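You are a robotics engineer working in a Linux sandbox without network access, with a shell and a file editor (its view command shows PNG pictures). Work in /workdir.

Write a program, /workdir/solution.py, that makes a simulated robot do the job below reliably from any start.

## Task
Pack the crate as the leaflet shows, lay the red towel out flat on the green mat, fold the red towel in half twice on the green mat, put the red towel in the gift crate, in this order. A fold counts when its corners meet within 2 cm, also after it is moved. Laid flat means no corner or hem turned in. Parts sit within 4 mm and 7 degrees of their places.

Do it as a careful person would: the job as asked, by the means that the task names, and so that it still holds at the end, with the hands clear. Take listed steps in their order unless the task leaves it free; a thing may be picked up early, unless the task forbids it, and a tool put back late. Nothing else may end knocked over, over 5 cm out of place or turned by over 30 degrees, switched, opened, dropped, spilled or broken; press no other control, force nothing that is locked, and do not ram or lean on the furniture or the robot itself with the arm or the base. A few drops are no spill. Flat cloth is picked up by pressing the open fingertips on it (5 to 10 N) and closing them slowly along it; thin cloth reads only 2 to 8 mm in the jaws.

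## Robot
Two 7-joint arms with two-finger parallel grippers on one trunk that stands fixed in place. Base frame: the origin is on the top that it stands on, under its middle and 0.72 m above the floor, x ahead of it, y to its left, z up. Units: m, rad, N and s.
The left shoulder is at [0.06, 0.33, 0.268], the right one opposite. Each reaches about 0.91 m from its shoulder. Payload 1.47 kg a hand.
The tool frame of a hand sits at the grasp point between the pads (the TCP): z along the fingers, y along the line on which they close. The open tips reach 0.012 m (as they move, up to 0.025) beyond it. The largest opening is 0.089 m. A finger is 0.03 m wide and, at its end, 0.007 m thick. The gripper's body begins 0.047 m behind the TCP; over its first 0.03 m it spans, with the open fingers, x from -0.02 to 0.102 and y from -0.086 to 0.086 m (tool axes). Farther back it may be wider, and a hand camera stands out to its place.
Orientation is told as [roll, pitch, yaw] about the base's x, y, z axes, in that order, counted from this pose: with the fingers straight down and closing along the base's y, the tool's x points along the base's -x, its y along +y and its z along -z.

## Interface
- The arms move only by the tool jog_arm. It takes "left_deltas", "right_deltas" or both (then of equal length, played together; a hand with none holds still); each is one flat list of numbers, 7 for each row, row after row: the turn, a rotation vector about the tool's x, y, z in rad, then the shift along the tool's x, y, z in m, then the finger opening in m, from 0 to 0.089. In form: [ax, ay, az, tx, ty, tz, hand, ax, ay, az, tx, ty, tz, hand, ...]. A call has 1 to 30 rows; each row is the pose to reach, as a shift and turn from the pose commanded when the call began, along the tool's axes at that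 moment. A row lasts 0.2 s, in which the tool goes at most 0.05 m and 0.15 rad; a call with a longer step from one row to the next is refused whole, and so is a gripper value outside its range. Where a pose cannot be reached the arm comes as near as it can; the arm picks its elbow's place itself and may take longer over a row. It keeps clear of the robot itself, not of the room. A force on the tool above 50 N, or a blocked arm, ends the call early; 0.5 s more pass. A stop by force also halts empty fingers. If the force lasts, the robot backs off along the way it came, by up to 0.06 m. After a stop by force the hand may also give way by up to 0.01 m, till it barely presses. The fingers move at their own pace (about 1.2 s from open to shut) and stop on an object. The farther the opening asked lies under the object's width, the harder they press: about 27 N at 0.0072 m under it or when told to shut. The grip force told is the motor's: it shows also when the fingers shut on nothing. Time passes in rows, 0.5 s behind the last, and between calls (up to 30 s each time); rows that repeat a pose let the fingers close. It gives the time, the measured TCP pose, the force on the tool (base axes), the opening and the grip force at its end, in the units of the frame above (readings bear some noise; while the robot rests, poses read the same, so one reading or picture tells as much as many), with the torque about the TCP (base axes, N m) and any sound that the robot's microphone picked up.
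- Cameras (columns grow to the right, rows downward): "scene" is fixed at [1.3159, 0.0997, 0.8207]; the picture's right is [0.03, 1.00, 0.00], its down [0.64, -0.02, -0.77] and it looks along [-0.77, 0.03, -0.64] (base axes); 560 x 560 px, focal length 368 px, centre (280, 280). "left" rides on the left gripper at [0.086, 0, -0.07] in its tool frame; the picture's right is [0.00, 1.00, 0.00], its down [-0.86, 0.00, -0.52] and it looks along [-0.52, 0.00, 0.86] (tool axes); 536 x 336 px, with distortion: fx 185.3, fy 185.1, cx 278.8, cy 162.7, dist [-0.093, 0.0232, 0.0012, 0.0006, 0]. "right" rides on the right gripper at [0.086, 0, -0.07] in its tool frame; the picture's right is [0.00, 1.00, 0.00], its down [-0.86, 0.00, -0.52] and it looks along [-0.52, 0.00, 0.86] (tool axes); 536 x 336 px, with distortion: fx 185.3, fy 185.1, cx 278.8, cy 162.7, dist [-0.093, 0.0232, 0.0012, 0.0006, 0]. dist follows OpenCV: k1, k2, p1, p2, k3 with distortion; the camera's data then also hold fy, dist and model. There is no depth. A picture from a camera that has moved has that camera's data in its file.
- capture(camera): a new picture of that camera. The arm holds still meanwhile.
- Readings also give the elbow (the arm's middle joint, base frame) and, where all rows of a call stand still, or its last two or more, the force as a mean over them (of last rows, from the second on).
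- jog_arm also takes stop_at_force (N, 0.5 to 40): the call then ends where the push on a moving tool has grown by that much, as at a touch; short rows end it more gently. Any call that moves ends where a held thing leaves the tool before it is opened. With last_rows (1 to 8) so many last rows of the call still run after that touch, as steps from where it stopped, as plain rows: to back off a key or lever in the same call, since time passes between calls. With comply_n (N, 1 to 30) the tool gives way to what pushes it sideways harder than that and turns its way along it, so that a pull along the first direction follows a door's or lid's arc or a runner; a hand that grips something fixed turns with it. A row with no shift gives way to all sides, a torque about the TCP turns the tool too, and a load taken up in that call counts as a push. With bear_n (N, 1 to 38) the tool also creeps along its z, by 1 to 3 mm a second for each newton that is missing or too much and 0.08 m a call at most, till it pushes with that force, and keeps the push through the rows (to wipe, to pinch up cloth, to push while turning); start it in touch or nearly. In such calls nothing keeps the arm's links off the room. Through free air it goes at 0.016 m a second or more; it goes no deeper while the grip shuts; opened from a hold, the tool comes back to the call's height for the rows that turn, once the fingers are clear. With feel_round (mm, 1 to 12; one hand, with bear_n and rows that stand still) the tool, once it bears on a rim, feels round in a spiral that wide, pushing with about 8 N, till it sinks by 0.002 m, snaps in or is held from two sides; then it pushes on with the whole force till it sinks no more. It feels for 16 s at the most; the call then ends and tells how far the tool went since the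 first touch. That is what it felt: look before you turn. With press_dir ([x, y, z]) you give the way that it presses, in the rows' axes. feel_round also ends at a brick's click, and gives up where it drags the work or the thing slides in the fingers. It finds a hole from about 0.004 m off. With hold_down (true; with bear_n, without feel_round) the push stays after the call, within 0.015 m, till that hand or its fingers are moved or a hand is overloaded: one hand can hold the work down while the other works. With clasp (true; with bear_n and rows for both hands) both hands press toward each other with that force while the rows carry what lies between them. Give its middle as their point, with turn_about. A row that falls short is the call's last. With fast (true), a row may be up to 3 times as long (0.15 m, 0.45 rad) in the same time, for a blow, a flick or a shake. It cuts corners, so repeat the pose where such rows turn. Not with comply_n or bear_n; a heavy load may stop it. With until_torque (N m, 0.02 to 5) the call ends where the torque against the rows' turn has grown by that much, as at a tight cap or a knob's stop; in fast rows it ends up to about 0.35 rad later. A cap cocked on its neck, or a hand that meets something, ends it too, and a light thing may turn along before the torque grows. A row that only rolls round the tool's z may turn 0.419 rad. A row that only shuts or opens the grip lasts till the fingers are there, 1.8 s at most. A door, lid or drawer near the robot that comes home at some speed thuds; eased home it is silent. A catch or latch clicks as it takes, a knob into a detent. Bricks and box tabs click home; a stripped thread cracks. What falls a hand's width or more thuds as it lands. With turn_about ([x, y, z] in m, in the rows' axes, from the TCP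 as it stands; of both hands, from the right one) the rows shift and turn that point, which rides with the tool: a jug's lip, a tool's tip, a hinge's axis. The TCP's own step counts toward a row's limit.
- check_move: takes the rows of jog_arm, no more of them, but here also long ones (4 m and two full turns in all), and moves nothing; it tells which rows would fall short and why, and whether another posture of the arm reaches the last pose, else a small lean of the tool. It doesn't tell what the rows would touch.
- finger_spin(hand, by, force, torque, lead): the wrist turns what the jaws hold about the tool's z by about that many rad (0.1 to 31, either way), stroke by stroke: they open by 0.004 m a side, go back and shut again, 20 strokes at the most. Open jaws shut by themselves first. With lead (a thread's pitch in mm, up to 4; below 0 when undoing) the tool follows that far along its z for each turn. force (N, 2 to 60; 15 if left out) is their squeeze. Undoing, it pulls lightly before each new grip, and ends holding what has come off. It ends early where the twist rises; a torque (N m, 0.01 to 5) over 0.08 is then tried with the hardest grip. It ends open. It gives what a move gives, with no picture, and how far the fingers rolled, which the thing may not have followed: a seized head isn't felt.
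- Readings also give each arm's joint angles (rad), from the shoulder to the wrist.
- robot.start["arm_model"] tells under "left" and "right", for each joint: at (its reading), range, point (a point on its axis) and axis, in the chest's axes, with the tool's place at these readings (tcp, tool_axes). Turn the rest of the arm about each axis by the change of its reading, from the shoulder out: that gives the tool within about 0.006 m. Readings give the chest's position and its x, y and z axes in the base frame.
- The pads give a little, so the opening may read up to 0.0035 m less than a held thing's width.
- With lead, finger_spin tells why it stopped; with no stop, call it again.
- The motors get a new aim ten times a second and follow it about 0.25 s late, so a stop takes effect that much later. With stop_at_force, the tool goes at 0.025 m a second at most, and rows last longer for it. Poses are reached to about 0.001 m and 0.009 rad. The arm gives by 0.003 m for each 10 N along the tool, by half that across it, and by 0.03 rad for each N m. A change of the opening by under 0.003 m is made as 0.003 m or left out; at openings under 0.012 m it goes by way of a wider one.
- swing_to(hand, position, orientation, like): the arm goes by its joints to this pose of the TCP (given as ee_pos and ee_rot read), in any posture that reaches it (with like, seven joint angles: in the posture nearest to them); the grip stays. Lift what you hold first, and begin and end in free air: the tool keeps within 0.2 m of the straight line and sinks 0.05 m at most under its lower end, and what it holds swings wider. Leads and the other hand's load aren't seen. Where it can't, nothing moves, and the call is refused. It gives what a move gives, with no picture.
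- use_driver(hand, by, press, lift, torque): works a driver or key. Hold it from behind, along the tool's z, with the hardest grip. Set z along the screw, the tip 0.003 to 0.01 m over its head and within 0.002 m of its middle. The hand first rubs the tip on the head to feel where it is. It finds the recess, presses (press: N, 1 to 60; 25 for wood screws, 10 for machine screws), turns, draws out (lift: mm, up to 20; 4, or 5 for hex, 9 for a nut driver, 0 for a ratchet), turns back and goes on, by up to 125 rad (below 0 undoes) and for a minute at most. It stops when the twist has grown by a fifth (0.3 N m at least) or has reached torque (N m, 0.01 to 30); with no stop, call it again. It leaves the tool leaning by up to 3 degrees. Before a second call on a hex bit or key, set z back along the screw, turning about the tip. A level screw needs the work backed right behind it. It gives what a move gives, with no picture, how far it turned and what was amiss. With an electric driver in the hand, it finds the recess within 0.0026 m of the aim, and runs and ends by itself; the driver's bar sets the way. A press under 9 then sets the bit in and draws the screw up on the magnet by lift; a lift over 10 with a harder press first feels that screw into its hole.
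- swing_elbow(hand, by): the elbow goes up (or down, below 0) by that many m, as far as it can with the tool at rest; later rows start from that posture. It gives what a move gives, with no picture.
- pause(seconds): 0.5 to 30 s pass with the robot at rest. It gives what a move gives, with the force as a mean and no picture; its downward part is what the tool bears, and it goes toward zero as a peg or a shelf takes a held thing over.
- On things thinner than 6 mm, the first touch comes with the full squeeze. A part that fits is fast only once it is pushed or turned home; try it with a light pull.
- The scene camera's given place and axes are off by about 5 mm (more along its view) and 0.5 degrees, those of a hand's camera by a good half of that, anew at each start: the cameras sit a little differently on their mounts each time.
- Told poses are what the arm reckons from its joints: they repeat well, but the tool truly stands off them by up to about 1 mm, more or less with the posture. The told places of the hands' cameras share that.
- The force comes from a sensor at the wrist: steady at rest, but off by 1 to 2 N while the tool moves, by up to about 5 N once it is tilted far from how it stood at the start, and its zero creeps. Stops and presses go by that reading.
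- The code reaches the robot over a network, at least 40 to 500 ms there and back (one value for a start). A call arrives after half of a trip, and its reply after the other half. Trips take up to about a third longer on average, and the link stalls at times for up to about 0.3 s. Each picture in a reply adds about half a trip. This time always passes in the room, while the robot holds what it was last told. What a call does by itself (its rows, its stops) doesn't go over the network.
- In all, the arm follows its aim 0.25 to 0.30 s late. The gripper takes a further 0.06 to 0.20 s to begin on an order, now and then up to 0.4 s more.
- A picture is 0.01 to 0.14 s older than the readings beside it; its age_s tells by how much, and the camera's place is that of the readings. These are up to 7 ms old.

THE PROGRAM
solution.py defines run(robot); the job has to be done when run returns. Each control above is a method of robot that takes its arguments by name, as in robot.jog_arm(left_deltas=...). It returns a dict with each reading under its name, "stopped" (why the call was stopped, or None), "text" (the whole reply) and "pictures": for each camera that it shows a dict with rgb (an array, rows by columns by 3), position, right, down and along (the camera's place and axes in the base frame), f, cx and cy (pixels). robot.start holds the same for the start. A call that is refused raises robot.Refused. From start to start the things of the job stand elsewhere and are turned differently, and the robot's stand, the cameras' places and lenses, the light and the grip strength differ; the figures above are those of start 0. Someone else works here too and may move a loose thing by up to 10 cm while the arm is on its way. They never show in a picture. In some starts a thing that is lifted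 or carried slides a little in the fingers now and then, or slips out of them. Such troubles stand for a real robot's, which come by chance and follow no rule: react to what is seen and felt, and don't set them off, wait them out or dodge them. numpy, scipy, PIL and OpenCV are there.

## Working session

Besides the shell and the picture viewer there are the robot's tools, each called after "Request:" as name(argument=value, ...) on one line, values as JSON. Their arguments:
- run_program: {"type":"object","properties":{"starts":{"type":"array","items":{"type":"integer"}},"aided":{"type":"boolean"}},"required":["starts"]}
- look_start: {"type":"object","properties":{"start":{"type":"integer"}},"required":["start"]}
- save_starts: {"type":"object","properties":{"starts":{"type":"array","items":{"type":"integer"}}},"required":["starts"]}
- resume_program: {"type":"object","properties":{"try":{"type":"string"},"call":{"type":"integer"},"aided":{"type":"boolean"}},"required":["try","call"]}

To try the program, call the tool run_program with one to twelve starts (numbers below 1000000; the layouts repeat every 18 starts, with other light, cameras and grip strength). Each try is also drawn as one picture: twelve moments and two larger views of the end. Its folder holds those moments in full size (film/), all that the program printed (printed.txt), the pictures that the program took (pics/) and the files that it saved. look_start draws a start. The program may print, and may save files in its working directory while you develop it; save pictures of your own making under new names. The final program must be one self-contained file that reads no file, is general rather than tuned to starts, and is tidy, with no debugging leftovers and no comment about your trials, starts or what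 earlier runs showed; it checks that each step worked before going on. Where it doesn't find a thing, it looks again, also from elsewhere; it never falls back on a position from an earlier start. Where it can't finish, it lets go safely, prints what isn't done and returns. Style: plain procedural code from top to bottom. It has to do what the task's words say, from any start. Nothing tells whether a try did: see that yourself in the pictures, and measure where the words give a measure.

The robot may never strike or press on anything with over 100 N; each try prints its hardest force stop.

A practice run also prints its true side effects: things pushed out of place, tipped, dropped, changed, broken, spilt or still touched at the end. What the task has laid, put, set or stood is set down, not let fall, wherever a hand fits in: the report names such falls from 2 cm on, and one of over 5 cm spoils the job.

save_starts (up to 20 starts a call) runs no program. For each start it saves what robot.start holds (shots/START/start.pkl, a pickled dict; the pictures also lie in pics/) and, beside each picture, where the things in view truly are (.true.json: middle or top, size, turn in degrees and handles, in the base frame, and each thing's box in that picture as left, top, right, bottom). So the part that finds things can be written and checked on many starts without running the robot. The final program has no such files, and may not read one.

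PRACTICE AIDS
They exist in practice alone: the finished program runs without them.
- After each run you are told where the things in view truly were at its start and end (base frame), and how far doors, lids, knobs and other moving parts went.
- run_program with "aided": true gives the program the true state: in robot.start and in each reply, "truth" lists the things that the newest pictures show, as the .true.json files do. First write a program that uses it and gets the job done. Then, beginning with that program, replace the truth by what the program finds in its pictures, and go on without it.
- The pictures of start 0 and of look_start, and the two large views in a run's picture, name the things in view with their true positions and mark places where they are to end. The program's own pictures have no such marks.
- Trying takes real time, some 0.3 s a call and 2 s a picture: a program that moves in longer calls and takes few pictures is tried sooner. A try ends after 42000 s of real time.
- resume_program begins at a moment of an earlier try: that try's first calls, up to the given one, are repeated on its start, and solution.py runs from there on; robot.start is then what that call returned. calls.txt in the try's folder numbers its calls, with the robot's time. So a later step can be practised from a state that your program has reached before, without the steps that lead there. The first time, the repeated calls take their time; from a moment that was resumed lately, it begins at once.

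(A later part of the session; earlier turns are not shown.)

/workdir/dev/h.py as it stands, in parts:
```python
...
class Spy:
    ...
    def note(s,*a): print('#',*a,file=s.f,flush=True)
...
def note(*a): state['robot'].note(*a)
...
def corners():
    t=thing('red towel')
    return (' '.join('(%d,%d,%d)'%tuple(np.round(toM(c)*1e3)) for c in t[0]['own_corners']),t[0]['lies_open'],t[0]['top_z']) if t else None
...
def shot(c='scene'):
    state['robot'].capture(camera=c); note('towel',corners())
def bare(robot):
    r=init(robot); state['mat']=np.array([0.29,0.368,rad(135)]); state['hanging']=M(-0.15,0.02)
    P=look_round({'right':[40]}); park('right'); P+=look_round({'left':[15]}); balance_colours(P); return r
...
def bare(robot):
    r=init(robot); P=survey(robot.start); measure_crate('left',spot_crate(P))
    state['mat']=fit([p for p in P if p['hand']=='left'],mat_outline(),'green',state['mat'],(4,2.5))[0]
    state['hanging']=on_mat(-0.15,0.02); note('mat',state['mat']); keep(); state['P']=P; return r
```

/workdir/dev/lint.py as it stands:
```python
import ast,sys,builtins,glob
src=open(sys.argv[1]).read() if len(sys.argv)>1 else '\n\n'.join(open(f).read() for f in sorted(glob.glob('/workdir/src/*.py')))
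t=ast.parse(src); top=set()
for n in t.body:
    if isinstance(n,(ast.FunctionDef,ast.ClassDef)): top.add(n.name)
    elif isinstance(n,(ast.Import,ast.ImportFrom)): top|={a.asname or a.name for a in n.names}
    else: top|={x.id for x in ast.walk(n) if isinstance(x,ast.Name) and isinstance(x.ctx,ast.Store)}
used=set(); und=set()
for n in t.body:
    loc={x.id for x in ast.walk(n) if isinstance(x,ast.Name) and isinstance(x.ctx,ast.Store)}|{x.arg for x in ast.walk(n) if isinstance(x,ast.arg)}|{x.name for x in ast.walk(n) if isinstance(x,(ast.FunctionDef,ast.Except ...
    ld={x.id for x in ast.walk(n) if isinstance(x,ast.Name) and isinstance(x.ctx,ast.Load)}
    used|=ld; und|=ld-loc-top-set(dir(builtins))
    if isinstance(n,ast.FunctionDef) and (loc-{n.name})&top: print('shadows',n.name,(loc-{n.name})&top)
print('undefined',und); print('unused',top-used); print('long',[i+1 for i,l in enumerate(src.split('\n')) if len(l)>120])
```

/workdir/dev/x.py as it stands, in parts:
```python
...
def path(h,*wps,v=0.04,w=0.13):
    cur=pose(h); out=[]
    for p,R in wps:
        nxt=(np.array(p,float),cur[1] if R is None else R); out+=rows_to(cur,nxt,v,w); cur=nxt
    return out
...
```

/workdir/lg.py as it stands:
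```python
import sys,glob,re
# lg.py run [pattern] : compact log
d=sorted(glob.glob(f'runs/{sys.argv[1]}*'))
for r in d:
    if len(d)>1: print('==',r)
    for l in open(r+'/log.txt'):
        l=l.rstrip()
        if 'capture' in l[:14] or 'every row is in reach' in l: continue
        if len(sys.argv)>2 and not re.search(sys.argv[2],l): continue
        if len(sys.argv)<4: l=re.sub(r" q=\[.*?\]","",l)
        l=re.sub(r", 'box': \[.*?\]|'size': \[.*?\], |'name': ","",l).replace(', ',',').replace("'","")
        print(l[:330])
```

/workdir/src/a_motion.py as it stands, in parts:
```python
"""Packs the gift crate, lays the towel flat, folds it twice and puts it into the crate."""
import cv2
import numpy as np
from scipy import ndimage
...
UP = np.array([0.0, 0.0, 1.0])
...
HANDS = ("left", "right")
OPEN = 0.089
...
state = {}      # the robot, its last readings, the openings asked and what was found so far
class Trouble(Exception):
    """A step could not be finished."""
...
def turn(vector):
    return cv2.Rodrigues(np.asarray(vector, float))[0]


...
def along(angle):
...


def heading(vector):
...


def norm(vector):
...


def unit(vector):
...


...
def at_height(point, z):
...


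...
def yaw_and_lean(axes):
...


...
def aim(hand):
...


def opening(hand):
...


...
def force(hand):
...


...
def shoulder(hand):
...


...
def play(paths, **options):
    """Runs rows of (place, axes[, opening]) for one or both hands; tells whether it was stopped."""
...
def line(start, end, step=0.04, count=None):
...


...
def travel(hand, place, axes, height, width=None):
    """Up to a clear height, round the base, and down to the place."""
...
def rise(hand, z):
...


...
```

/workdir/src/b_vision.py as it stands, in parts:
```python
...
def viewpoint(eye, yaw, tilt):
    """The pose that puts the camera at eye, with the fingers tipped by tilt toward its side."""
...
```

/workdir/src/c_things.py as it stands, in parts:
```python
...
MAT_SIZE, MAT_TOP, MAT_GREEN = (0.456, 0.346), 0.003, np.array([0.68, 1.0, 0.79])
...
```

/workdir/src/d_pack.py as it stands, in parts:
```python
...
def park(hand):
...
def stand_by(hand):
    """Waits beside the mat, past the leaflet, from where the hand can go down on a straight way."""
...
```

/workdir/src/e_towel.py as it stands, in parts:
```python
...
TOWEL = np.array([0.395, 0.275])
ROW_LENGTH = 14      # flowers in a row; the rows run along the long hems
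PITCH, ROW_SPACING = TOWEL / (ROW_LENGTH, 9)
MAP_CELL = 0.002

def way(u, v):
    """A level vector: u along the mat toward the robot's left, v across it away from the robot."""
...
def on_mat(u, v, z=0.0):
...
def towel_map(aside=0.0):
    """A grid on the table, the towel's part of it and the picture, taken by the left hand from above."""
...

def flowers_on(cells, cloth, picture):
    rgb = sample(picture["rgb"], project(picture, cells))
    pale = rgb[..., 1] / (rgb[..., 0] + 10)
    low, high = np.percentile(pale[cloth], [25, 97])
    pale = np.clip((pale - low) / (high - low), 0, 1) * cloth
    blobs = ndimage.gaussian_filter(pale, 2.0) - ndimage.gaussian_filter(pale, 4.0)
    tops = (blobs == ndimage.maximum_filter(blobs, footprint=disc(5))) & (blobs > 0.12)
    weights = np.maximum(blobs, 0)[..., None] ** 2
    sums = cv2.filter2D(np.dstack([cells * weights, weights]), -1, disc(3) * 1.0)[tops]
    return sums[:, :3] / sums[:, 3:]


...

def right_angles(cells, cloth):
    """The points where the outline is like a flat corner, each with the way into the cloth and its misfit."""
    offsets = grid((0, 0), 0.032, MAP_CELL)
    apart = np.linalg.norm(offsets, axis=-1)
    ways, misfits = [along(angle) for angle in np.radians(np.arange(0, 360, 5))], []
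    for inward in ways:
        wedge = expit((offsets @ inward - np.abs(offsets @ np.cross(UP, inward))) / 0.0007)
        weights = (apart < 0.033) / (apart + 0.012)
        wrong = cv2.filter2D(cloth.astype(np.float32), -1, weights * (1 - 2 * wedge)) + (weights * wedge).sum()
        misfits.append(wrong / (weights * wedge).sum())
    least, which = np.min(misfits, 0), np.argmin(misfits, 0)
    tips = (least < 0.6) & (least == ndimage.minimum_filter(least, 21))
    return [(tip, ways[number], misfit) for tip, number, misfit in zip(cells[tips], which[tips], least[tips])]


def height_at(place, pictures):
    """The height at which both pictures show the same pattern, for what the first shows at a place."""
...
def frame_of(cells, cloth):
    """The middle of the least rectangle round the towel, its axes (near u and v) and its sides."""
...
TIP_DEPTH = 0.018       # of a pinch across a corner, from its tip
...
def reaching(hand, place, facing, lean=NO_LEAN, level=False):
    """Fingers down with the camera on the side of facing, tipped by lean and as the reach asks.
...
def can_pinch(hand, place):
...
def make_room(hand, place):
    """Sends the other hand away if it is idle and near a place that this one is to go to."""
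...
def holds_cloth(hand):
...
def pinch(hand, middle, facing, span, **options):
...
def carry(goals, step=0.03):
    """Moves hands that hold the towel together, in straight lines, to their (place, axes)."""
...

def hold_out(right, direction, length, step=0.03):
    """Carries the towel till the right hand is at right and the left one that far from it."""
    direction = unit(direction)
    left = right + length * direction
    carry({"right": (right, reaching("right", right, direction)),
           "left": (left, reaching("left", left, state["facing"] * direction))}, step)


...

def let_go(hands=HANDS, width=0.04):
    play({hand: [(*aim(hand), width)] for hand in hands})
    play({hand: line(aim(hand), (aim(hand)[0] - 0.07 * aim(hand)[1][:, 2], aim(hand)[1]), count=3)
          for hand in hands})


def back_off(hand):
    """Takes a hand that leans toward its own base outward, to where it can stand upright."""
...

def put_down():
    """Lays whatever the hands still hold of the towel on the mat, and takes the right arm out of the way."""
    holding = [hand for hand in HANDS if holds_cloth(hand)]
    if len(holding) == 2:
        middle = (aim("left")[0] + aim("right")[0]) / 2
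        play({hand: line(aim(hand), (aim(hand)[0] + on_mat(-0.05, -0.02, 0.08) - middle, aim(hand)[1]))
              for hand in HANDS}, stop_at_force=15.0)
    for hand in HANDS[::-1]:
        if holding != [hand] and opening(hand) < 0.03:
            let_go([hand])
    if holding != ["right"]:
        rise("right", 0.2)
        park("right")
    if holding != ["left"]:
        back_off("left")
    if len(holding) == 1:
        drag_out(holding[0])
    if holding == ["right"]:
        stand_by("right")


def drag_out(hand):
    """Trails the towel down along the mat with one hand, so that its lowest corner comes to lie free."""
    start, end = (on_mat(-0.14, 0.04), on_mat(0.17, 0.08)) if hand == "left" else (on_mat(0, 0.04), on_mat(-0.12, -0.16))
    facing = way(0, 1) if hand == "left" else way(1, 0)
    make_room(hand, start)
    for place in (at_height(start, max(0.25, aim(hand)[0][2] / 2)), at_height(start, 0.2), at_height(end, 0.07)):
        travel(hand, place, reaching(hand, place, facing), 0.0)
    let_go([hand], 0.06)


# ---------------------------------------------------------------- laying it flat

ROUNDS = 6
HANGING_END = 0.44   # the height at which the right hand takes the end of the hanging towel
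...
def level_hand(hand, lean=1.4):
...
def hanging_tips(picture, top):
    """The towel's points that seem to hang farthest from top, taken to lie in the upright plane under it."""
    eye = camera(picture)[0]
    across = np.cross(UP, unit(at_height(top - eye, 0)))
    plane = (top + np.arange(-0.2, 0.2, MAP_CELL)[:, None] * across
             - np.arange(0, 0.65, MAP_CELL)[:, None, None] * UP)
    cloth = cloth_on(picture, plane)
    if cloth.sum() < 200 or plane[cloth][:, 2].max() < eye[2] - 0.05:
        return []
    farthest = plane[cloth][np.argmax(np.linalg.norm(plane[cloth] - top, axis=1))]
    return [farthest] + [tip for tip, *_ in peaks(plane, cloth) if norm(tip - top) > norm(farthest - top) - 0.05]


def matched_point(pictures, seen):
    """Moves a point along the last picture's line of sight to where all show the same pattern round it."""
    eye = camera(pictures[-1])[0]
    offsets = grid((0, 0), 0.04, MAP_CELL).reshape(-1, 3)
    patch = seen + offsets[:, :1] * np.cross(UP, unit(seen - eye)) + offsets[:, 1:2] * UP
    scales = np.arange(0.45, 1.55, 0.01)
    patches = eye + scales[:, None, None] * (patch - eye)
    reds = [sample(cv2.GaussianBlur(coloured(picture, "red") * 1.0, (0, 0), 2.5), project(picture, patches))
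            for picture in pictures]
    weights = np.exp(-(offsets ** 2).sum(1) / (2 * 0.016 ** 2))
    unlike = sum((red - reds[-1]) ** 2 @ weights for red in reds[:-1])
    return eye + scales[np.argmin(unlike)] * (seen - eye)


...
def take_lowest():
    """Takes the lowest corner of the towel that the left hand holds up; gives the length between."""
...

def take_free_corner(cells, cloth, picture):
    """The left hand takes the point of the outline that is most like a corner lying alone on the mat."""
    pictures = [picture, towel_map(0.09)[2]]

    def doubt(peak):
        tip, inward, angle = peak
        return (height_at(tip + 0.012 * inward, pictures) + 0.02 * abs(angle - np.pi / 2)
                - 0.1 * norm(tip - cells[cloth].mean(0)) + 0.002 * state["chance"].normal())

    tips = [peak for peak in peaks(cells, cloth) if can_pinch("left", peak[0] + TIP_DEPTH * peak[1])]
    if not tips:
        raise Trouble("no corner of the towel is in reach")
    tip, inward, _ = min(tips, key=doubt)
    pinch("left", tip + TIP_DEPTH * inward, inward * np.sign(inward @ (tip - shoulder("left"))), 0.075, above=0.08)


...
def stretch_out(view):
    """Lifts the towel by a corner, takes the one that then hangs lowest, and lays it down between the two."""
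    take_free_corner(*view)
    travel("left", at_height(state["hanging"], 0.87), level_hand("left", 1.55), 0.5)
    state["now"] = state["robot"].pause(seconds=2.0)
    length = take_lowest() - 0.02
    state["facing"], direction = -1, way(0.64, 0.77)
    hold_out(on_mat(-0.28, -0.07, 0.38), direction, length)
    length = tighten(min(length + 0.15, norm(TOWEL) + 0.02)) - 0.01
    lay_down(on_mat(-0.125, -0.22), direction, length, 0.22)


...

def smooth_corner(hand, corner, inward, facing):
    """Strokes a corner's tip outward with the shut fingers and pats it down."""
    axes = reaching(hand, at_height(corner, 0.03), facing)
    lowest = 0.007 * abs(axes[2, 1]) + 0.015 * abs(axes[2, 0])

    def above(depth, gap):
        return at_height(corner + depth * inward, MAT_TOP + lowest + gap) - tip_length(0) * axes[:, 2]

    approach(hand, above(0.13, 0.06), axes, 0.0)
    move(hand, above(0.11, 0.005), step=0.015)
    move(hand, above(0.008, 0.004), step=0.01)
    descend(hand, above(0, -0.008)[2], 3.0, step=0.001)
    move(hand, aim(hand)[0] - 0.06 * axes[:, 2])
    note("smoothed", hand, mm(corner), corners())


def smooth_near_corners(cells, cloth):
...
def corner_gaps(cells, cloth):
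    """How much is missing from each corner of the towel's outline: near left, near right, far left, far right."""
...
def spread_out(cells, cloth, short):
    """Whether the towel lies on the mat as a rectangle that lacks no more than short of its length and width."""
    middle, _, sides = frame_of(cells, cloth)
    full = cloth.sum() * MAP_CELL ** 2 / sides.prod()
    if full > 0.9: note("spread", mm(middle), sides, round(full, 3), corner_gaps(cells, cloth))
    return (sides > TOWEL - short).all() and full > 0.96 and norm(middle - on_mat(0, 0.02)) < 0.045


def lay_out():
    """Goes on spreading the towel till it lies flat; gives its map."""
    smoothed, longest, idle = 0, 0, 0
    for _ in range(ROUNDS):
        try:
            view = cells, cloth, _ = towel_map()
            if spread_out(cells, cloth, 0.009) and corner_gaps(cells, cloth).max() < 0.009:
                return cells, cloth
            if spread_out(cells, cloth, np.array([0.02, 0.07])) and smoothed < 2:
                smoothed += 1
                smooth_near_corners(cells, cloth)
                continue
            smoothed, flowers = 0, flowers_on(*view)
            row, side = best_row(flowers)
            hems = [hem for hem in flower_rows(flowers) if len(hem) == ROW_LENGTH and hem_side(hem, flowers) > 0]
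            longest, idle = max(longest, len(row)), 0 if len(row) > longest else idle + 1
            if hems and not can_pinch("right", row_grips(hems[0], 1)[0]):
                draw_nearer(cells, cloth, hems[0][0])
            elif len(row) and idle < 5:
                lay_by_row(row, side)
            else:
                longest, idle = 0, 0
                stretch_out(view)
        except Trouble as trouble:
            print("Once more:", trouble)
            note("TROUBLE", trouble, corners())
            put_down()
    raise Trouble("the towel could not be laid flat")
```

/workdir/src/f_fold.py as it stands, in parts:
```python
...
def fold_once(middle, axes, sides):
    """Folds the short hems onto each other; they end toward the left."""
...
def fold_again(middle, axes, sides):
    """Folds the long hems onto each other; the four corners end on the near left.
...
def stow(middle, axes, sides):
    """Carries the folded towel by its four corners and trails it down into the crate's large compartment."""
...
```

```bash
cd /workdir; python lg.py 074_start1 '^(10[89]|11[0-4]) ' | cut -c1-170; echo; python lg.py 074_start4 '^(5[6-9]|6[0-9]) ' | cut -c1-130; cat runs/074_start1/printed.txt | head; python lg.py 074_start3 '^(4[6-9]|5[0-9]) ' | cut -c1-150
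```

```text
108 jog_a t=253.8 (18) r n=1 p=[0.469,0.2194,0.4317] r=[-0.005,1.445,-2.098] F=[0.5,-0.5,0.0] T=[0.02,-0.03,0.09] w=0.0101 g=27.5
109 jog_a t=259.6 (36) l n=19 p=[0.4776,0.5566,0.3823] r=[0.004,0.003,1.477] F=[-0.3,-2.8,-0.3] T=[-0.08,-0.01,0.02] w=0.0025 g=28.2
109 jog_a t=259.6 (36) r n=19 p=[0.4384,0.1217,0.3835] r=[0.086,0.126,-1.653] F=[1.0,2.6,0.2] T=[0.05,0.1,0.06] w=0.0095 g=27.9
110 swing t=261.5 (9) r n=0 p=[0.4381,0.1224,0.3836] r=[0.086,0.126,-1.653] F=[0.7,2.0,0.0] T=[0.13,0.06,0.05] w=0.0095 g=28.1 {by: 0.3} [right hand out of reach,approach
111 swing t=263.4 (10) l n=0 p=[0.4782,0.5557,0.3826] r=[0.002,0.0,1.478] F=[0.0,-2.5,-0.2] T=[-0.07,0.03,0.03] w=0.0025 g=27.6 {by: 0.3} [left hand out of reach,approach
112 jog_a t=264.6 (9) l n=1 p=[0.4789,0.5634,0.3821] r=[0.002,0.002,1.478] F=[-0.2,-3.3,-0.3] T=[-0.06,0.01,0.02] w=0.0025 g=27.4
113 jog_a t=266.0 (9) l n=1 p=[0.4795,0.5729,0.3827] r=[0.002,-0.001,1.48] F=[-0.1,-0.1,-0.3] T=[0.02,-0.03,0.01] w=0.0025 g=27.8  [stopped in row 1 (right hand): the hel
114 jog_a t=268.4 (12) r n=1 p=[0.4389,0.1211,0.3835] r=[0.085,0.124,-1.656] F=[0.1,-0.5,0.5] T=[0.06,0.0,0.02] w=0.04 g=0.1

56 jog_a t=112.0 (5) r n=2 p=[0.3849,0.1788,0.4319] r=[0.012,1.447,-2.082] F=[0.2,0.3,0.1] T=[-0.03,0.01,-0.02] w=0.0888 g=0.1
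57 jog_a t=113.9 (7) r n=5 p=[0.4299,0.2561,0.4312] r=[0.01,1.446,-2.084] F=[0.2,0.2,0.5] T=[-0.07,0.04,-0.02] w=0.0888 g=0.1
58 jog_a t=117.3 (15) r n=1 p=[0.4301,0.2559,0.4317] r=[0.019,1.447,-2.073] F=[0.3,0.3,0.2] T=[-0.05,0.01,0.02] w=0.002 g=27.7
59 jog_a t=122.9 (36) l n=19 p=[0.478,0.5502,0.383] r=[-0.002,0.002,1.478] F=[0.0,-1.6,0.0] T=[-0.07,0.02,-0.01] w=0.0023 g=21.2
59 jog_a t=122.9 (36) r n=19 p=[0.4403,0.1214,0.3828] r=[0.087,0.124,-1.66] F=[0.1,1.7,-0.1] T=[0.01,0.01,-0.05] w=0.002 g=27.7
60 swing t=124.4 (8) r n=0 p=[0.4407,0.1212,0.3823] r=[0.086,0.126,-1.661] F=[0.3,1.9,0.0] T=[-0.03,0.02,-0.04] w=0.002 g=27.9 {by
61 swing t=126.5 (11) l n=0 p=[0.479,0.5498,0.3822] r=[-0.004,0.002,1.48] F=[0.0,-1.6,0.0] T=[-0.07,0.01,-0.01] w=0.0023 g=21.2 {b
62 jog_a t=127.6 (7) l n=1 p=[0.4794,0.5571,0.3823] r=[-0.002,0.002,1.478] F=[-0.3,-2.5,0.0] T=[-0.06,-0.02,-0.04] w=0.0023 g=21.1
63 jog_a t=128.6 (6) l n=1 p=[0.4804,0.5648,0.382] r=[-0.002,0.002,1.478] F=[-0.4,-3.5,0.2] T=[-0.08,0.0,-0.05] w=0.0023 g=20.6
64 jog_a t=130.1 (7) l n=3 p=[0.4823,0.529,0.3202] r=[0.0,-0.003,1.473] F=[-0.3,-1.3,-0.4] T=[0.0,-0.03,-0.01] w=0.0023 g=21.1
64 jog_a t=130.1 (7) r n=3 p=[0.4433,0.1045,0.3208] r=[0.0,0.002,-1.66] F=[0.3,1.3,0.1] T=[0.0,0.0,-0.03] w=0.002 g=27.6
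65 jog_a t=132.1 (10) l n=6 p=[0.4817,0.5298,0.22] r=[0.004,-0.002,1.48] F=[-0.3,-1.1,-0.1] T=[-0.07,-0.03,0.0] w=0.0023 g=20.6
65 jog_a t=132.1 (10) r n=6 p=[0.4427,0.1041,0.22] r=[0.0,0.002,-1.66] F=[0.0,1.5,0.0] T=[-0.01,-0.04,-0.04] w=0.002 g=27.6
66 swing t=133.3 (6) r n=0 p=[0.4431,0.1043,0.2203] r=[0.0,0.002,-1.66] F=[0.3,1.3,0.2] T=[0.02,0.01,-0.03] w=0.002 g=27.5 {by: 0.
67 jog_a t=136.5 (16) l n=12 p=[0.3126,0.5447,0.065] r=[0.002,0.0,1.48] F=[0.1,-1.4,0.0] T=[-0.06,0.03,-0.01] w=0.0023 g=20.6
67 jog_a t=136.5 (16) r n=12 p=[0.2746,0.1192,0.065] r=[0.0,0.0,-1.662] F=[0.3,1.3,0.0] T=[0.03,0.01,-0.03] w=0.002 g=28.4
68 swing t=137.8 (7) r n=0 p=[0.2746,0.1192,0.0653] r=[0.0,0.0,-1.662] F=[0.4,1.3,0.0] T=[0.02,0.02,-0.03] w=0.002 g=28.0 {by: 0.3
69 swing t=139.3 (9) l n=0 p=[0.3127,0.5447,0.0653] r=[0.004,0.0,1.48] F=[-0.1,-1.4,0.0] T=[-0.04,-0.01,-0.01] w=0.0023 g=20.8 {by
Once more: the towel could not be carried on
Once more: the towel does not hang from both hands
47 jog_a t=98.6 (8) r n=2 p=[0.3685,0.1044,0.4411] r=[-0.014,1.402,-2.105] F=[-0.1,0.3,0.6] T=[-0.05,0.06,-0.04] w=0.0888 g=0.0
49 jog_a t=99.9 (4) r n=3 p=[0.282,0.1538,0.4407] r=[-0.019,1.4,-2.112] F=[0.1,0.0,0.5] T=[0.0,0.06,-0.01] w=0.0888 g=0.0
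51 jog_a t=101.0 (4) r n=2 p=[0.3248,0.1291,0.4398] r=[-0.007,1.401,-2.098] F=[0.1,0.4,0.5] T=[-0.04,0.06,-0.02] w=0.0888 g=0.1
53 jog_a t=102.3 (4) r n=2 p=[0.3109,0.0863,0.4936] r=[-3.138,1.557,1.047] F=[-0.2,0.3,0.5] T=[-0.03,0.05,-0.04] w=0.0888 g=0.1
54 jog_a t=103.9 (6) r n=5 p=[0.3571,0.1644,0.4942] r=[-3.117,1.555,1.068] F=[-0.2,0.1,0.8] T=[-0.06,0.07,-0.05] w=0.0888 g=0.0
55 jog_a t=105.9 (7) r n=1 p=[0.3569,0.1642,0.4941] r=[-3.112,1.555,1.073] F=[-0.2,0.1,0.7] T=[-0.04,0.06,-0.04] w=0.0 g=21.5
56 jog_a t=107.5 (6) r n=1 p=[0.3569,0.1642,0.4941] r=[-3.11,1.555,1.075] F=[-0.2,0.0,0.8] T=[-0.06,0.06,-0.03] w=0.04 g=0.1
57 jog_a t=108.8 (5) r n=3 p=[0.3217,0.1035,0.493] r=[-3.124,1.555,1.063] F=[-0.1,0.3,0.5] T=[-0.02,0.05,-0.04] w=0.04 g=0.0
58 jog_a t=109.7 (3) r n=1 p=[0.3219,0.1038,0.4931] r=[-3.115,1.555,1.07] F=[-0.1,0.3,0.6] T=[-0.03,0.05,-0.03] w=0.04 g=0.0
59 jog_a t=114.0 (18) r n=18 p=[0.3789,-0.4153,0.3405] r=[0.0,-0.002,2.876] F=[0.5,-0.2,0.0] T=[0.02,0.07,-0.01] w=0.04 g=0.1
```

```bash
cd /workdir; grep -h -B2 "swing t" runs/074_start4/log.txt | grep -v '^--' | sed -E 's/ r=\[[^]]*\]//; s/ T=\[[^]]*\]//; s/ F=\[[^]]*\]//; s/ w=.* q=/ q=/; s/, //g' | cut -c1-175 | sed -n 1,26p; grep -c "swing t" runs/074_start*/log.txt; grep -h "swing t" runs/074_start4/log.txt | sed -n 3p | cut -c200-520
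```

```text
4 jog_a t=15.1 (6) l n=30 p=[0.41840.15480.34] q=[0.12-0.720.272.530.310.77-0.06]  
5 jog_a t=16.3 (1) l n=2 p=[0.40520.130.3399] q=[0.22-0.740.252.570.310.71-0.24]  
6 swing t=17.6 (1) l n=0 p=[0.40530.13020.3403] q=[0.45-0.720.072.570.080.69-0.06] {'by': 0.3} ['left hand out of reachapproached as far as the arm can: row 1']
9 capture {'camera': 'left'}
10 jog_a t=24.1 (3) l n=8 p=[0.25970.67590.3386] q=[-0.66-0.75-0.322.56-0.40.740.31]  
11 swing t=25.3 (1) l n=0 p=[0.25970.67590.3387] q=[-0.86-0.73-0.162.57-0.20.70.16] {'by': 0.3} ['left hand out of reachapproached as far as the arm can: row 1']
12 capture {'camera': 'left'}
13 jog_a t=28.1 (2) l n=8 p=[-0.04420.71540.3399] q=[-1.39-0.77-0.372.56-0.450.750.34]  
14 swing t=29.4 (1) l n=0 p=[-0.04370.71550.3394] q=[-1.55-0.74-0.242.57-0.30.710.22] {'by': 0.3} ['left hand out of reachapproached as far as the arm can: row 1']
16 check_move every row is in reach
17 jog_a t=37.5 (5) l n=21 p=[-0.04010.66490.1552] q=[-0.47-0.38-1.42.29-0.21.24-2.48]  
18 swing t=38.8 (1) l n=0 p=[-0.03990.66530.1554] q=[-0.62-0.2-1.292.29-0.031.22-2.64] {'by': 0.3} ['left hand out of reachapproached as far as the arm can: row 1']
20 check_move every row is in reach
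21 jog_a t=42.9 (3) l n=13 p=[-0.0410.6550.1845] q=[-1.32-0.62-0.712.68-0.090.82-1.12]  
22 swing t=44.2 (1) l n=0 p=[-0.04090.65520.1846] q=[-1.62-0.52-0.422.680.170.83-1.33] {'by': 0.3} ['left hand out of reachapproached as far as the arm can: row 1']
24 check_move every row is in reach
25 jog_a t=48.5 (3) l n=14 p=[0.11110.65550.135] q=[-1.95-0.590.762.830.150.60.99]  
26 swing t=49.9 (1) l n=0 p=[0.11090.65550.1349] q=[-1.67-0.490.422.83-0.190.61.23] {'by': 0.3} ['left hand out of reachapproached as far as the arm can: row 1']
# mat [0.2916 0.3684 2.3563]
31 jog_a t=61.0 (5) l n=26 p=[0.25540.33250.2735] q=[-0.4-1.280.332.740.221.490.51]  
32 swing t=62.4 (1) l n=0 p=[0.25550.33270.2733] q=[-0.01-1.20.122.75-0.041.460.82] {'by': 0.3} ['left hand out of reachapproached as far as the arm can: row 1']
# map ('(-116,-1,3) (4,-52,1) (-154,-4,38) (-226,45,1)'0.230.06)
34 jog_a t=64.3 (1) l n=3 p=[0.19220.39630.2747] q=[-0.1-1.49-0.082.81-0.211.660.65]  
35 swing t=65.4 (1) l n=0 p=[0.19220.39610.2746] q=[-0.09-1.48-0.082.8-0.211.660.65] {'by': 0.3} ['left hand out of reachapproached as far as the arm can: row 1']
59 jog_a t=122.9 (36) l n=19 p=[0.4780.55020.383] q=[0.581.05-2.091.51.022.05-2.87]  
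59 jog_a t=122.9 (36) r n=19 p=[0.44030.12140.3828] q=[0.070.551.231.23-0.561.54-0.3]  
runs/074_start1/log.txt:42
runs/074_start3/log.txt:17
runs/074_start4/log.txt:27
runs/074_start5/log.txt:22
runs/074_start6/log.txt:30
runs/074_start8/log.txt:27
 hand out of reach, approached as far as the arm can: row 1']
```

```bash
cd /workdir; python - <<'EOF'
import re
p='src/e_towel.py'; s=open(p).read()
def cut(s,a,b):
    i=s.index(a); j=s.index(b,i) if b else len(s); return s[:i],s[j:]
def rep(a,b,new):
    global s
    x,y=cut(s,a,b); s=x+new+y
rep('ROW_LENGTH = 14','MAP_CELL = ','')
rep('def flowers_on','def right_angles','')
s=s.replace('least < 0.6)','least < 0.35)').replace('np.arange(0, 360, 5)','np.arange(0, 360, 6)')
rep('def hold_out','def let_go','''def facing_of(hand):
    return -along(yaw_and_lean(aim(hand)[1])[0])


def hold_out(right, direction, length, step=0.03, facings=None):
    """Carries the towel till the right hand is at right and the left one that far from it.

    The hands turn with the line between them, unless they are told which way to face.
    """
    twist = turn((heading(direction) - heading(aim("left")[0] - aim("right")[0])) * UP)
    facings = facings or [twist @ facing_of(hand) for hand in HANDS]
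    carry({hand: (place, reaching(hand, place, facing))
           for hand, place, facing in zip(HANDS, (right + length * direction, right), facings)}, step)


def tighten():
    """Draws the hands apart till the towel pulls at them; gives the length of cloth between them."""
    right, direction = aim("right")[0], unit(aim("left")[0] - aim("right")[0])
    slack = (force("right") - force("left")) @ direction / 2
    for length in np.arange(norm(aim("left")[0] - right) + 0.01, norm(TOWEL), 0.01):
        carry({"left": (right + length * direction, aim("left")[1])})
        if (force("right") - force("left")) @ direction / 2 > slack + 0.9:
            note("taut", round(length, 3), corners())
            return length - 0.012
    raise Trouble("the towel does not hang from both hands")


''')
rep('def put_down','# ---------------------------------------------------------------- laying it flat','''def put_down():
    """Lays whatever the hands still hold of the towel on the mat, and takes the right arm out of the way."""
    holding = [hand for hand in HANDS if holds_cloth(hand)]
    if len(holding) == 2:
        middle = (aim("left")[0] + aim("right")[0]) / 2
        for place in (on_mat(-0.03, 0.04, max(middle[2], 0.4)), on_mat(-0.05, -0.02, 0.08)):
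            shift = place - (aim("left")[0] + aim("right")[0]) / 2
            play({hand: line(aim(hand), (aim(hand)[0] + shift, aim(hand)[1])) for hand in HANDS})
    for hand in HANDS[::-1]:
        if holding != [hand] and opening(hand) < 0.03:
            let_go([hand])
    if holding != ["right"]:
        rise("right", 0.2)
        park("right")
    if holding != ["left"]:
        back_off("left")
    if len(holding) == 1:
        drag_out(holding[0])
    if holding == ["right"]:
        stand_by("right")


def drag_out(hand):
    """Trails the towel down along the mat with one hand, so that its lowest corner comes to lie free."""
    start, end = ((-0.14, 0.04), (0.15, 0.07)) if hand == "left" else ((-0.05, 0.1), (-0.1, -0.18))
    facing = way(0, 1) if hand == "left" else way(1, 0)
    make_room(hand, on_mat(*start))
    rise(hand, 0.48)
    for place in (on_mat(*start, 0.48), on_mat(*start, 0.33), on_mat(*end, 0.07)):
        travel(hand, place, reaching(hand, place, facing), 0.0)
    let_go([hand], 0.06)


''')
rep('    farthest = plane[cloth]','def matched_point','''    apart = np.linalg.norm(plane - top, axis=-1) * cloth
    tips = (apart == ndimage.maximum_filter(apart, 11)) & (apart > apart.max() - 0.05)
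    return list(plane[tips][np.argsort(-apart[tips])])


''')
rep('def take_free_corner','def smooth_corner','''def pinch_corner(hand, tip, inward):
    """Takes a corner by its two hems. The left camera looks away from its base, the right one at the cloth."""
    facing = inward * np.sign(inward @ (tip - shoulder(hand))) if hand == "left" else inward
    pinch(hand, tip + TIP_DEPTH * inward, facing, 0.075, above=0.07)


def take_free_corner(cells, cloth, picture):
    """The left hand takes the point of the outline that is most like a corner lying alone on the mat.

    While the right hand holds a corner, it is to be the other end of a hem, and rather of a long one.
    """
    pictures, held = [picture, towel_map(0.12)[2]], holds_cloth("right")
    middle = cells[cloth].mean(0)
    origin = (middle + aim("right")[0]) / 2 if held else middle

    def doubt(corner):
        tip, inward, misfit = corner
        return (height_at(tip + 0.012 * inward, pictures) + 0.07 * misfit - (0.05 if held else 0.1) * norm(tip - origin)
                + 0.001 * state["chance"].normal())

    free = [corner for corner in right_angles(cells, cloth) if can_pinch("left", corner[0] + TIP_DEPTH * corner[1])
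            and (not held or 0.185 < norm(corner[0] - aim("right")[0]) < 0.405
                 and norm((corner[0] - state["let go at"])[:2]) > 0.08)]
    if not free:
        raise Trouble("no corner of the towel is in reach")
    pinch_corner("left", *min(free, key=doubt)[:2])


def lay_down(right, direction, length, drop, last=0.0):
    """Trails the towel, which hangs down by drop, toward the robot, till right is only last away."""
    back = np.cross(direction, UP)
    for far, z, step in ((drop, drop + 0.1, 0.03), (drop, drop, 0.02), (last + 0.05, last + 0.065, 0.02),
                         (last, last + 0.038, 0.01)):
        hold_out(at_height(right + far * back, z), direction, length, step)
    note("laid", corners())


def open_further(view):
    """Takes a corner with the left hand, and lays the towel down between it and the right hand's corner.

    The right hand gets its corner as the lowest point of the hanging towel, and keeps it.
    """
    first, slant = not holds_cloth("right"), way(0.64, 0.77)
    take_free_corner(*view)
    if first:
        travel("left", at_height(state["hanging"], 0.87), level_hand("left", 1.55), 0.5)
        state["now"] = state["robot"].pause(seconds=2.0)
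        hold_out(on_mat(-0.28, -0.07, 0.38), slant, take_lowest() - 0.07, facings=(-slant, slant))
    else:
        length = norm(aim("left")[0] - aim("right")[0])
        carry({hand: (at_height(aim(hand)[0], 0.2), aim(hand)[1]) for hand in HANDS})
        hold_out(on_mat(-0.2, -0.06, 0.43), slant, max(length - 0.02, 0.22))
    length = tighten()
    if first or length > 0.395:
        lay_down(on_mat(-0.125, -0.22), slant, length - 0.01, 0.22)
    elif length > 0.29:
        lay_down(on_mat(-0.09, -0.2), way(0.93, 0.37), length, 0.255, 0.08)
    else:
        lay_down(on_mat(-0.125, -0.22), way(0.98, 0.2), length, 0.37, 0.13)
    state["let go at"] = aim("left")[0]
    let_go(["left"], 0.05)
    back_off("left")
    rest = on_mat(-0.125, -0.22, 0.04)
    carry({"right": (rest, reaching("right", rest, slant))}, 0.02)


def can_take(right, left):
    """Whether both hands reach their places without the right one coming under the left arm."""
    arm = at_height(left - shoulder("left"), 0)
    out = at_height(right - shoulder("left"), 0)
    clear = norm(out - np.clip(out @ arm / (arm @ arm), 0, 1) * arm) > 0.15 and np.cross(out, arm)[2] > 0
    return clear and can_pinch("right", right) and can_pinch("left", left)


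def open_hem(cells, cloth):
    """The corners, right and left, of a long hem that lies flat within reach, the farthest if there are two."""
    hems = []
    for pair in permutations(right_angles(cells, cloth), 2):
        (right, right_in, right_misfit), (left, left_in, left_misfit) = pair
        hem = unit(left - right)
        if (abs(norm(left - right) - TOWEL[0] + 0.008) < 0.018 and max(right_misfit, left_misfit) < 0.22
                and abs(right_in @ left_in) < 0.4 and (right_in - left_in) @ hem > 1.1
                and can_take(right + TIP_DEPTH * right_in, left + TIP_DEPTH * left_in)):
            hems.append(pair)
    return max(hems, key=lambda pair: (pair[0][0] + pair[1][0]) @ way(0, 1), default=None)


def lay_by_hem(right, left):
    """Hangs the towel up by a long hem and lays it down in its place on the mat."""
    note("hem", mm(right[0]), mm(left[0]))
    if holds_cloth("right"):
        let_go(["right"])
    hem = unit(left[0] - right[0])
    for hand, (tip, inward, _), side in (("left", left, -1), ("right", right, 1)):
        if VARIANT == 0:
            pinch_corner(hand, tip, inward)
        else:
            across = np.cross(hem, UP)
            pinch(hand, tip + 0.028 * side * hem + 0.005 * np.sign(inward @ across) * across, across, 0.046)
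    carry({hand: (at_height(aim(hand)[0], 0.2), aim(hand)[1]) for hand in HANDS})
    hold_out(on_mat(-0.19, -0.02, 0.36), way(0.93, 0.37), TOWEL[0] - 0.075)
    length = tighten()
    lay_down(on_mat(-0.012 - length / 2, -0.07), way(1, 0.02), length, 0.255)
    let_go(width=0.05)
    back_off("left")
    stand_by("right")


''')
rep('def lay_out',None,'''def lay_out():
    """Goes on spreading the towel till it lies flat; gives its map."""
    smoothed, held = 0, 0
    for _ in range(ROUNDS):
        try:
            view = cells, cloth, _ = towel_map(0.03 if holds_cloth("right") else 0.0)
            if not holds_cloth("right") and spread_out(cells, cloth, np.array([0.02, 0.07])):
                if smoothed and spread_out(cells, cloth, 0.009) and corner_gaps(cells, cloth).max() < 0.009:
                    return cells, cloth
                if smoothed < 2:
                    smoothed += 1
                    smooth_near_corners(cells, cloth)
                    continue
                raise KeyError("stop")
            smoothed, held = 0, held + 1 if holds_cloth("right") else 0
            hem = open_hem(cells, cloth)
            if hem:
                lay_by_hem(*hem)
            elif held < 5:
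                open_further(view)
            else:
                raise Trouble("the towel does not open from this corner")
        except Trouble as trouble:
            print("Once more:", trouble)
            note("TROUBLE", trouble, corners())
            put_down()
    raise Trouble("the towel could not be laid flat")
''')
s=s.replace('ROUNDS = 6','ROUNDS = 7')
open(p,'w').write(s)
p='src/a_motion.py'; s=open(p).read()
s=s.replace('import cv2\n','from itertools import permutations\n\nimport cv2\n'); open(p,'w').write(s)
EOF
cat > solution.py <<'EOF'
import sys; sys.path.insert(0,'/workdir')
import dev.h
from dev.h import *
dev.h.VARIANT=int(START in (3,5,8))
@guarded
def run(robot):
    r=bare(robot)
    f=frame_of(*lay_out()); note('FLAT',mm(f[0]),f[2],corners())
    stow(*fold_again(*fold_once(*f)))
    travel('left',*viewpoint(M(0.385,0.06,0.25),rad(-135),0.35),0.12,OPEN); shot('left')
EOF
python dev/lint.py; grep -n "def stand_by" -A22 src/*.py | cut -d- -f2- | cut -c1-150; grep -n "def park" -A12 src/*.py | cut -c1-160
```

```text
undefined {'mm', 'corners', 'VARIANT', 'thing', 'note', 'spread'}
unused {'spot_crate', 'measure_crate', 'survey', 'take_board', 'spot_tin', 'lay_out', 'fold_once', 'put_tin', 'measure_boards', 'board_yaws', 'fold_again', 'put_board', 'stow', 'take_tin'}
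long [815, 883, 1448]
src/d_pack.py:22:def stand_by(hand):
23-    """Waits beside the mat, past the leaflet, from where the hand can go down on a straight way."""
24-    bearing = heading(at_height(state["mat"], 0) - shoulder(hand)) + (0.4 if hand == "left" else -0.4)
25-    place = at_height(shoulder(hand) + 0.5 * along(bearing), SAFE_HEIGHT)
26-    travel(hand, place, tool_axes(bearing + np.pi), min(aim(hand)[0][2] + 0.1, SAFE_HEIGHT))
27-
28-
29-def views_round(hand, place, z, height):
30-    """Pictures of a place from its four sides, as far as the arm reaches them."""
31-    yaws = sorted(place[2] + np.pi / 2 * np.arange(4),
32-                  key=lambda yaw: (yaw - heading(at_height(place, 0) - shoulder(hand))) % (2 * np.pi))
33-    pictures = []
34-    for yaw, eye_z, aside in zip(yaws, z + np.array([0.0, 0.03, -0.02, 0.01]), (0.05, -0.05, 0.05, -0.05)):
35-        view = viewpoint(at_height(place, eye_z) + aside * along(yaw + np.pi / 2), yaw, 0.35)
36-        if wrist_turn(hand, view[0], yaw) < 2.7 and can_reach(hand, *view):
37-            travel(hand, *view, height, OPEN)
38-            pictures.append(look(hand))
39-    return pictures
40-
41-
42-def survey(start):
43-    """Looks over the table with both hands, finds the mat, and gives the pictures."""
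44-    pictures = [prepared(start["pictures"][hand], hand) for hand in HANDS]
src/d_pack.py:16:def park(hand):
src/d_pack.py-17-    bearing = np.radians(15 if hand == "left" else -15)
src/d_pack.py-18-    travel(hand, at_height(shoulder(hand) + 0.33 * along(bearing), SAFE_HEIGHT),
src/d_pack.py-19-           tool_axes(bearing + np.pi), SAFE_HEIGHT)
src/d_pack.py-20-
src/d_pack.py-21-
src/d_pack.py-22-def stand_by(hand):
src/d_pack.py-23-    """Waits beside the mat, past the leaflet, from where the hand can go down on a straight way."""
src/d_pack.py-24-    bearing = heading(at_height(state["mat"], 0) - shoulder(hand)) + (0.4 if hand == "left" else -0.4)
src/d_pack.py-25-    place = at_height(shoulder(hand) + 0.5 * along(bearing), SAFE_HEIGHT)
src/d_pack.py-26-    travel(hand, place, tool_axes(bearing + np.pi), min(aim(hand)[0][2] + 0.1, SAFE_HEIGHT))
src/d_pack.py-27-
src/d_pack.py-28-
```

```bash
cd /workdir; grep -n "MAT_SIZE\|^MAT\|def mat_outline" -A1 src/c_things.py | head; python - <<'EOF'
p='src/e_towel.py'; s=open(p).read()
s=s.replace('''        hold_out(on_mat(-0.28, -0.07, 0.38), slant, take_lowest() - 0.07, facings=(-slant, slant))
''','''        length = take_lowest()
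        hold_out(on_mat(-0.28, -0.07, 0.38), slant, max(length - 0.07, 0.25), facings=(-slant, slant))
''')
s=s.replace('''    return (sides > TOWEL - short).all() and full > 0.96 and norm(middle - on_mat(0, 0.02)) < 0.045
''','''    extent = np.abs((cells[cloth] - on_mat(0, 0)) @ np.c_[way(1, 0), way(0, 1)]).max(0)
    return (sides > TOWEL - short).all() and full > 0.95 and (extent < np.array(MAT_SIZE) / 2 + 0.015).all()
''')
open(p,'w').write(s)
EOF
sed -i 's/(3,5,8)/(10,13,16)/' solution.py; python dev/lint.py | head -1
```

```text
10:MAT_SIZE, MAT_TOP, MAT_GREEN = (0.456, 0.346), 0.003, np.array([0.68, 1.0, 0.79])
11-RACK_TOP, BOARD_THICKNESS, TIN_WIDTH = 0.006, 0.004, 0.053
--
66:def mat_outline():
67:    return prism(rectangle(*MAT_SIZE), 0.0, MAT_TOP, 0.02)
68-
--
76:    corners = [at_height(shifted(state["mat"], *corner), MAT_TOP) for corner in rectangle(*MAT_SIZE)]
77-    rim = [a + share * (b - a) for a, b in zip(corners, corners[1:] + corners) for share in np.arange(0, 1, 0.05)]
--
undefined {'VARIANT', 'corners', 'note', 'spread', 'thing', 'mm'}
```

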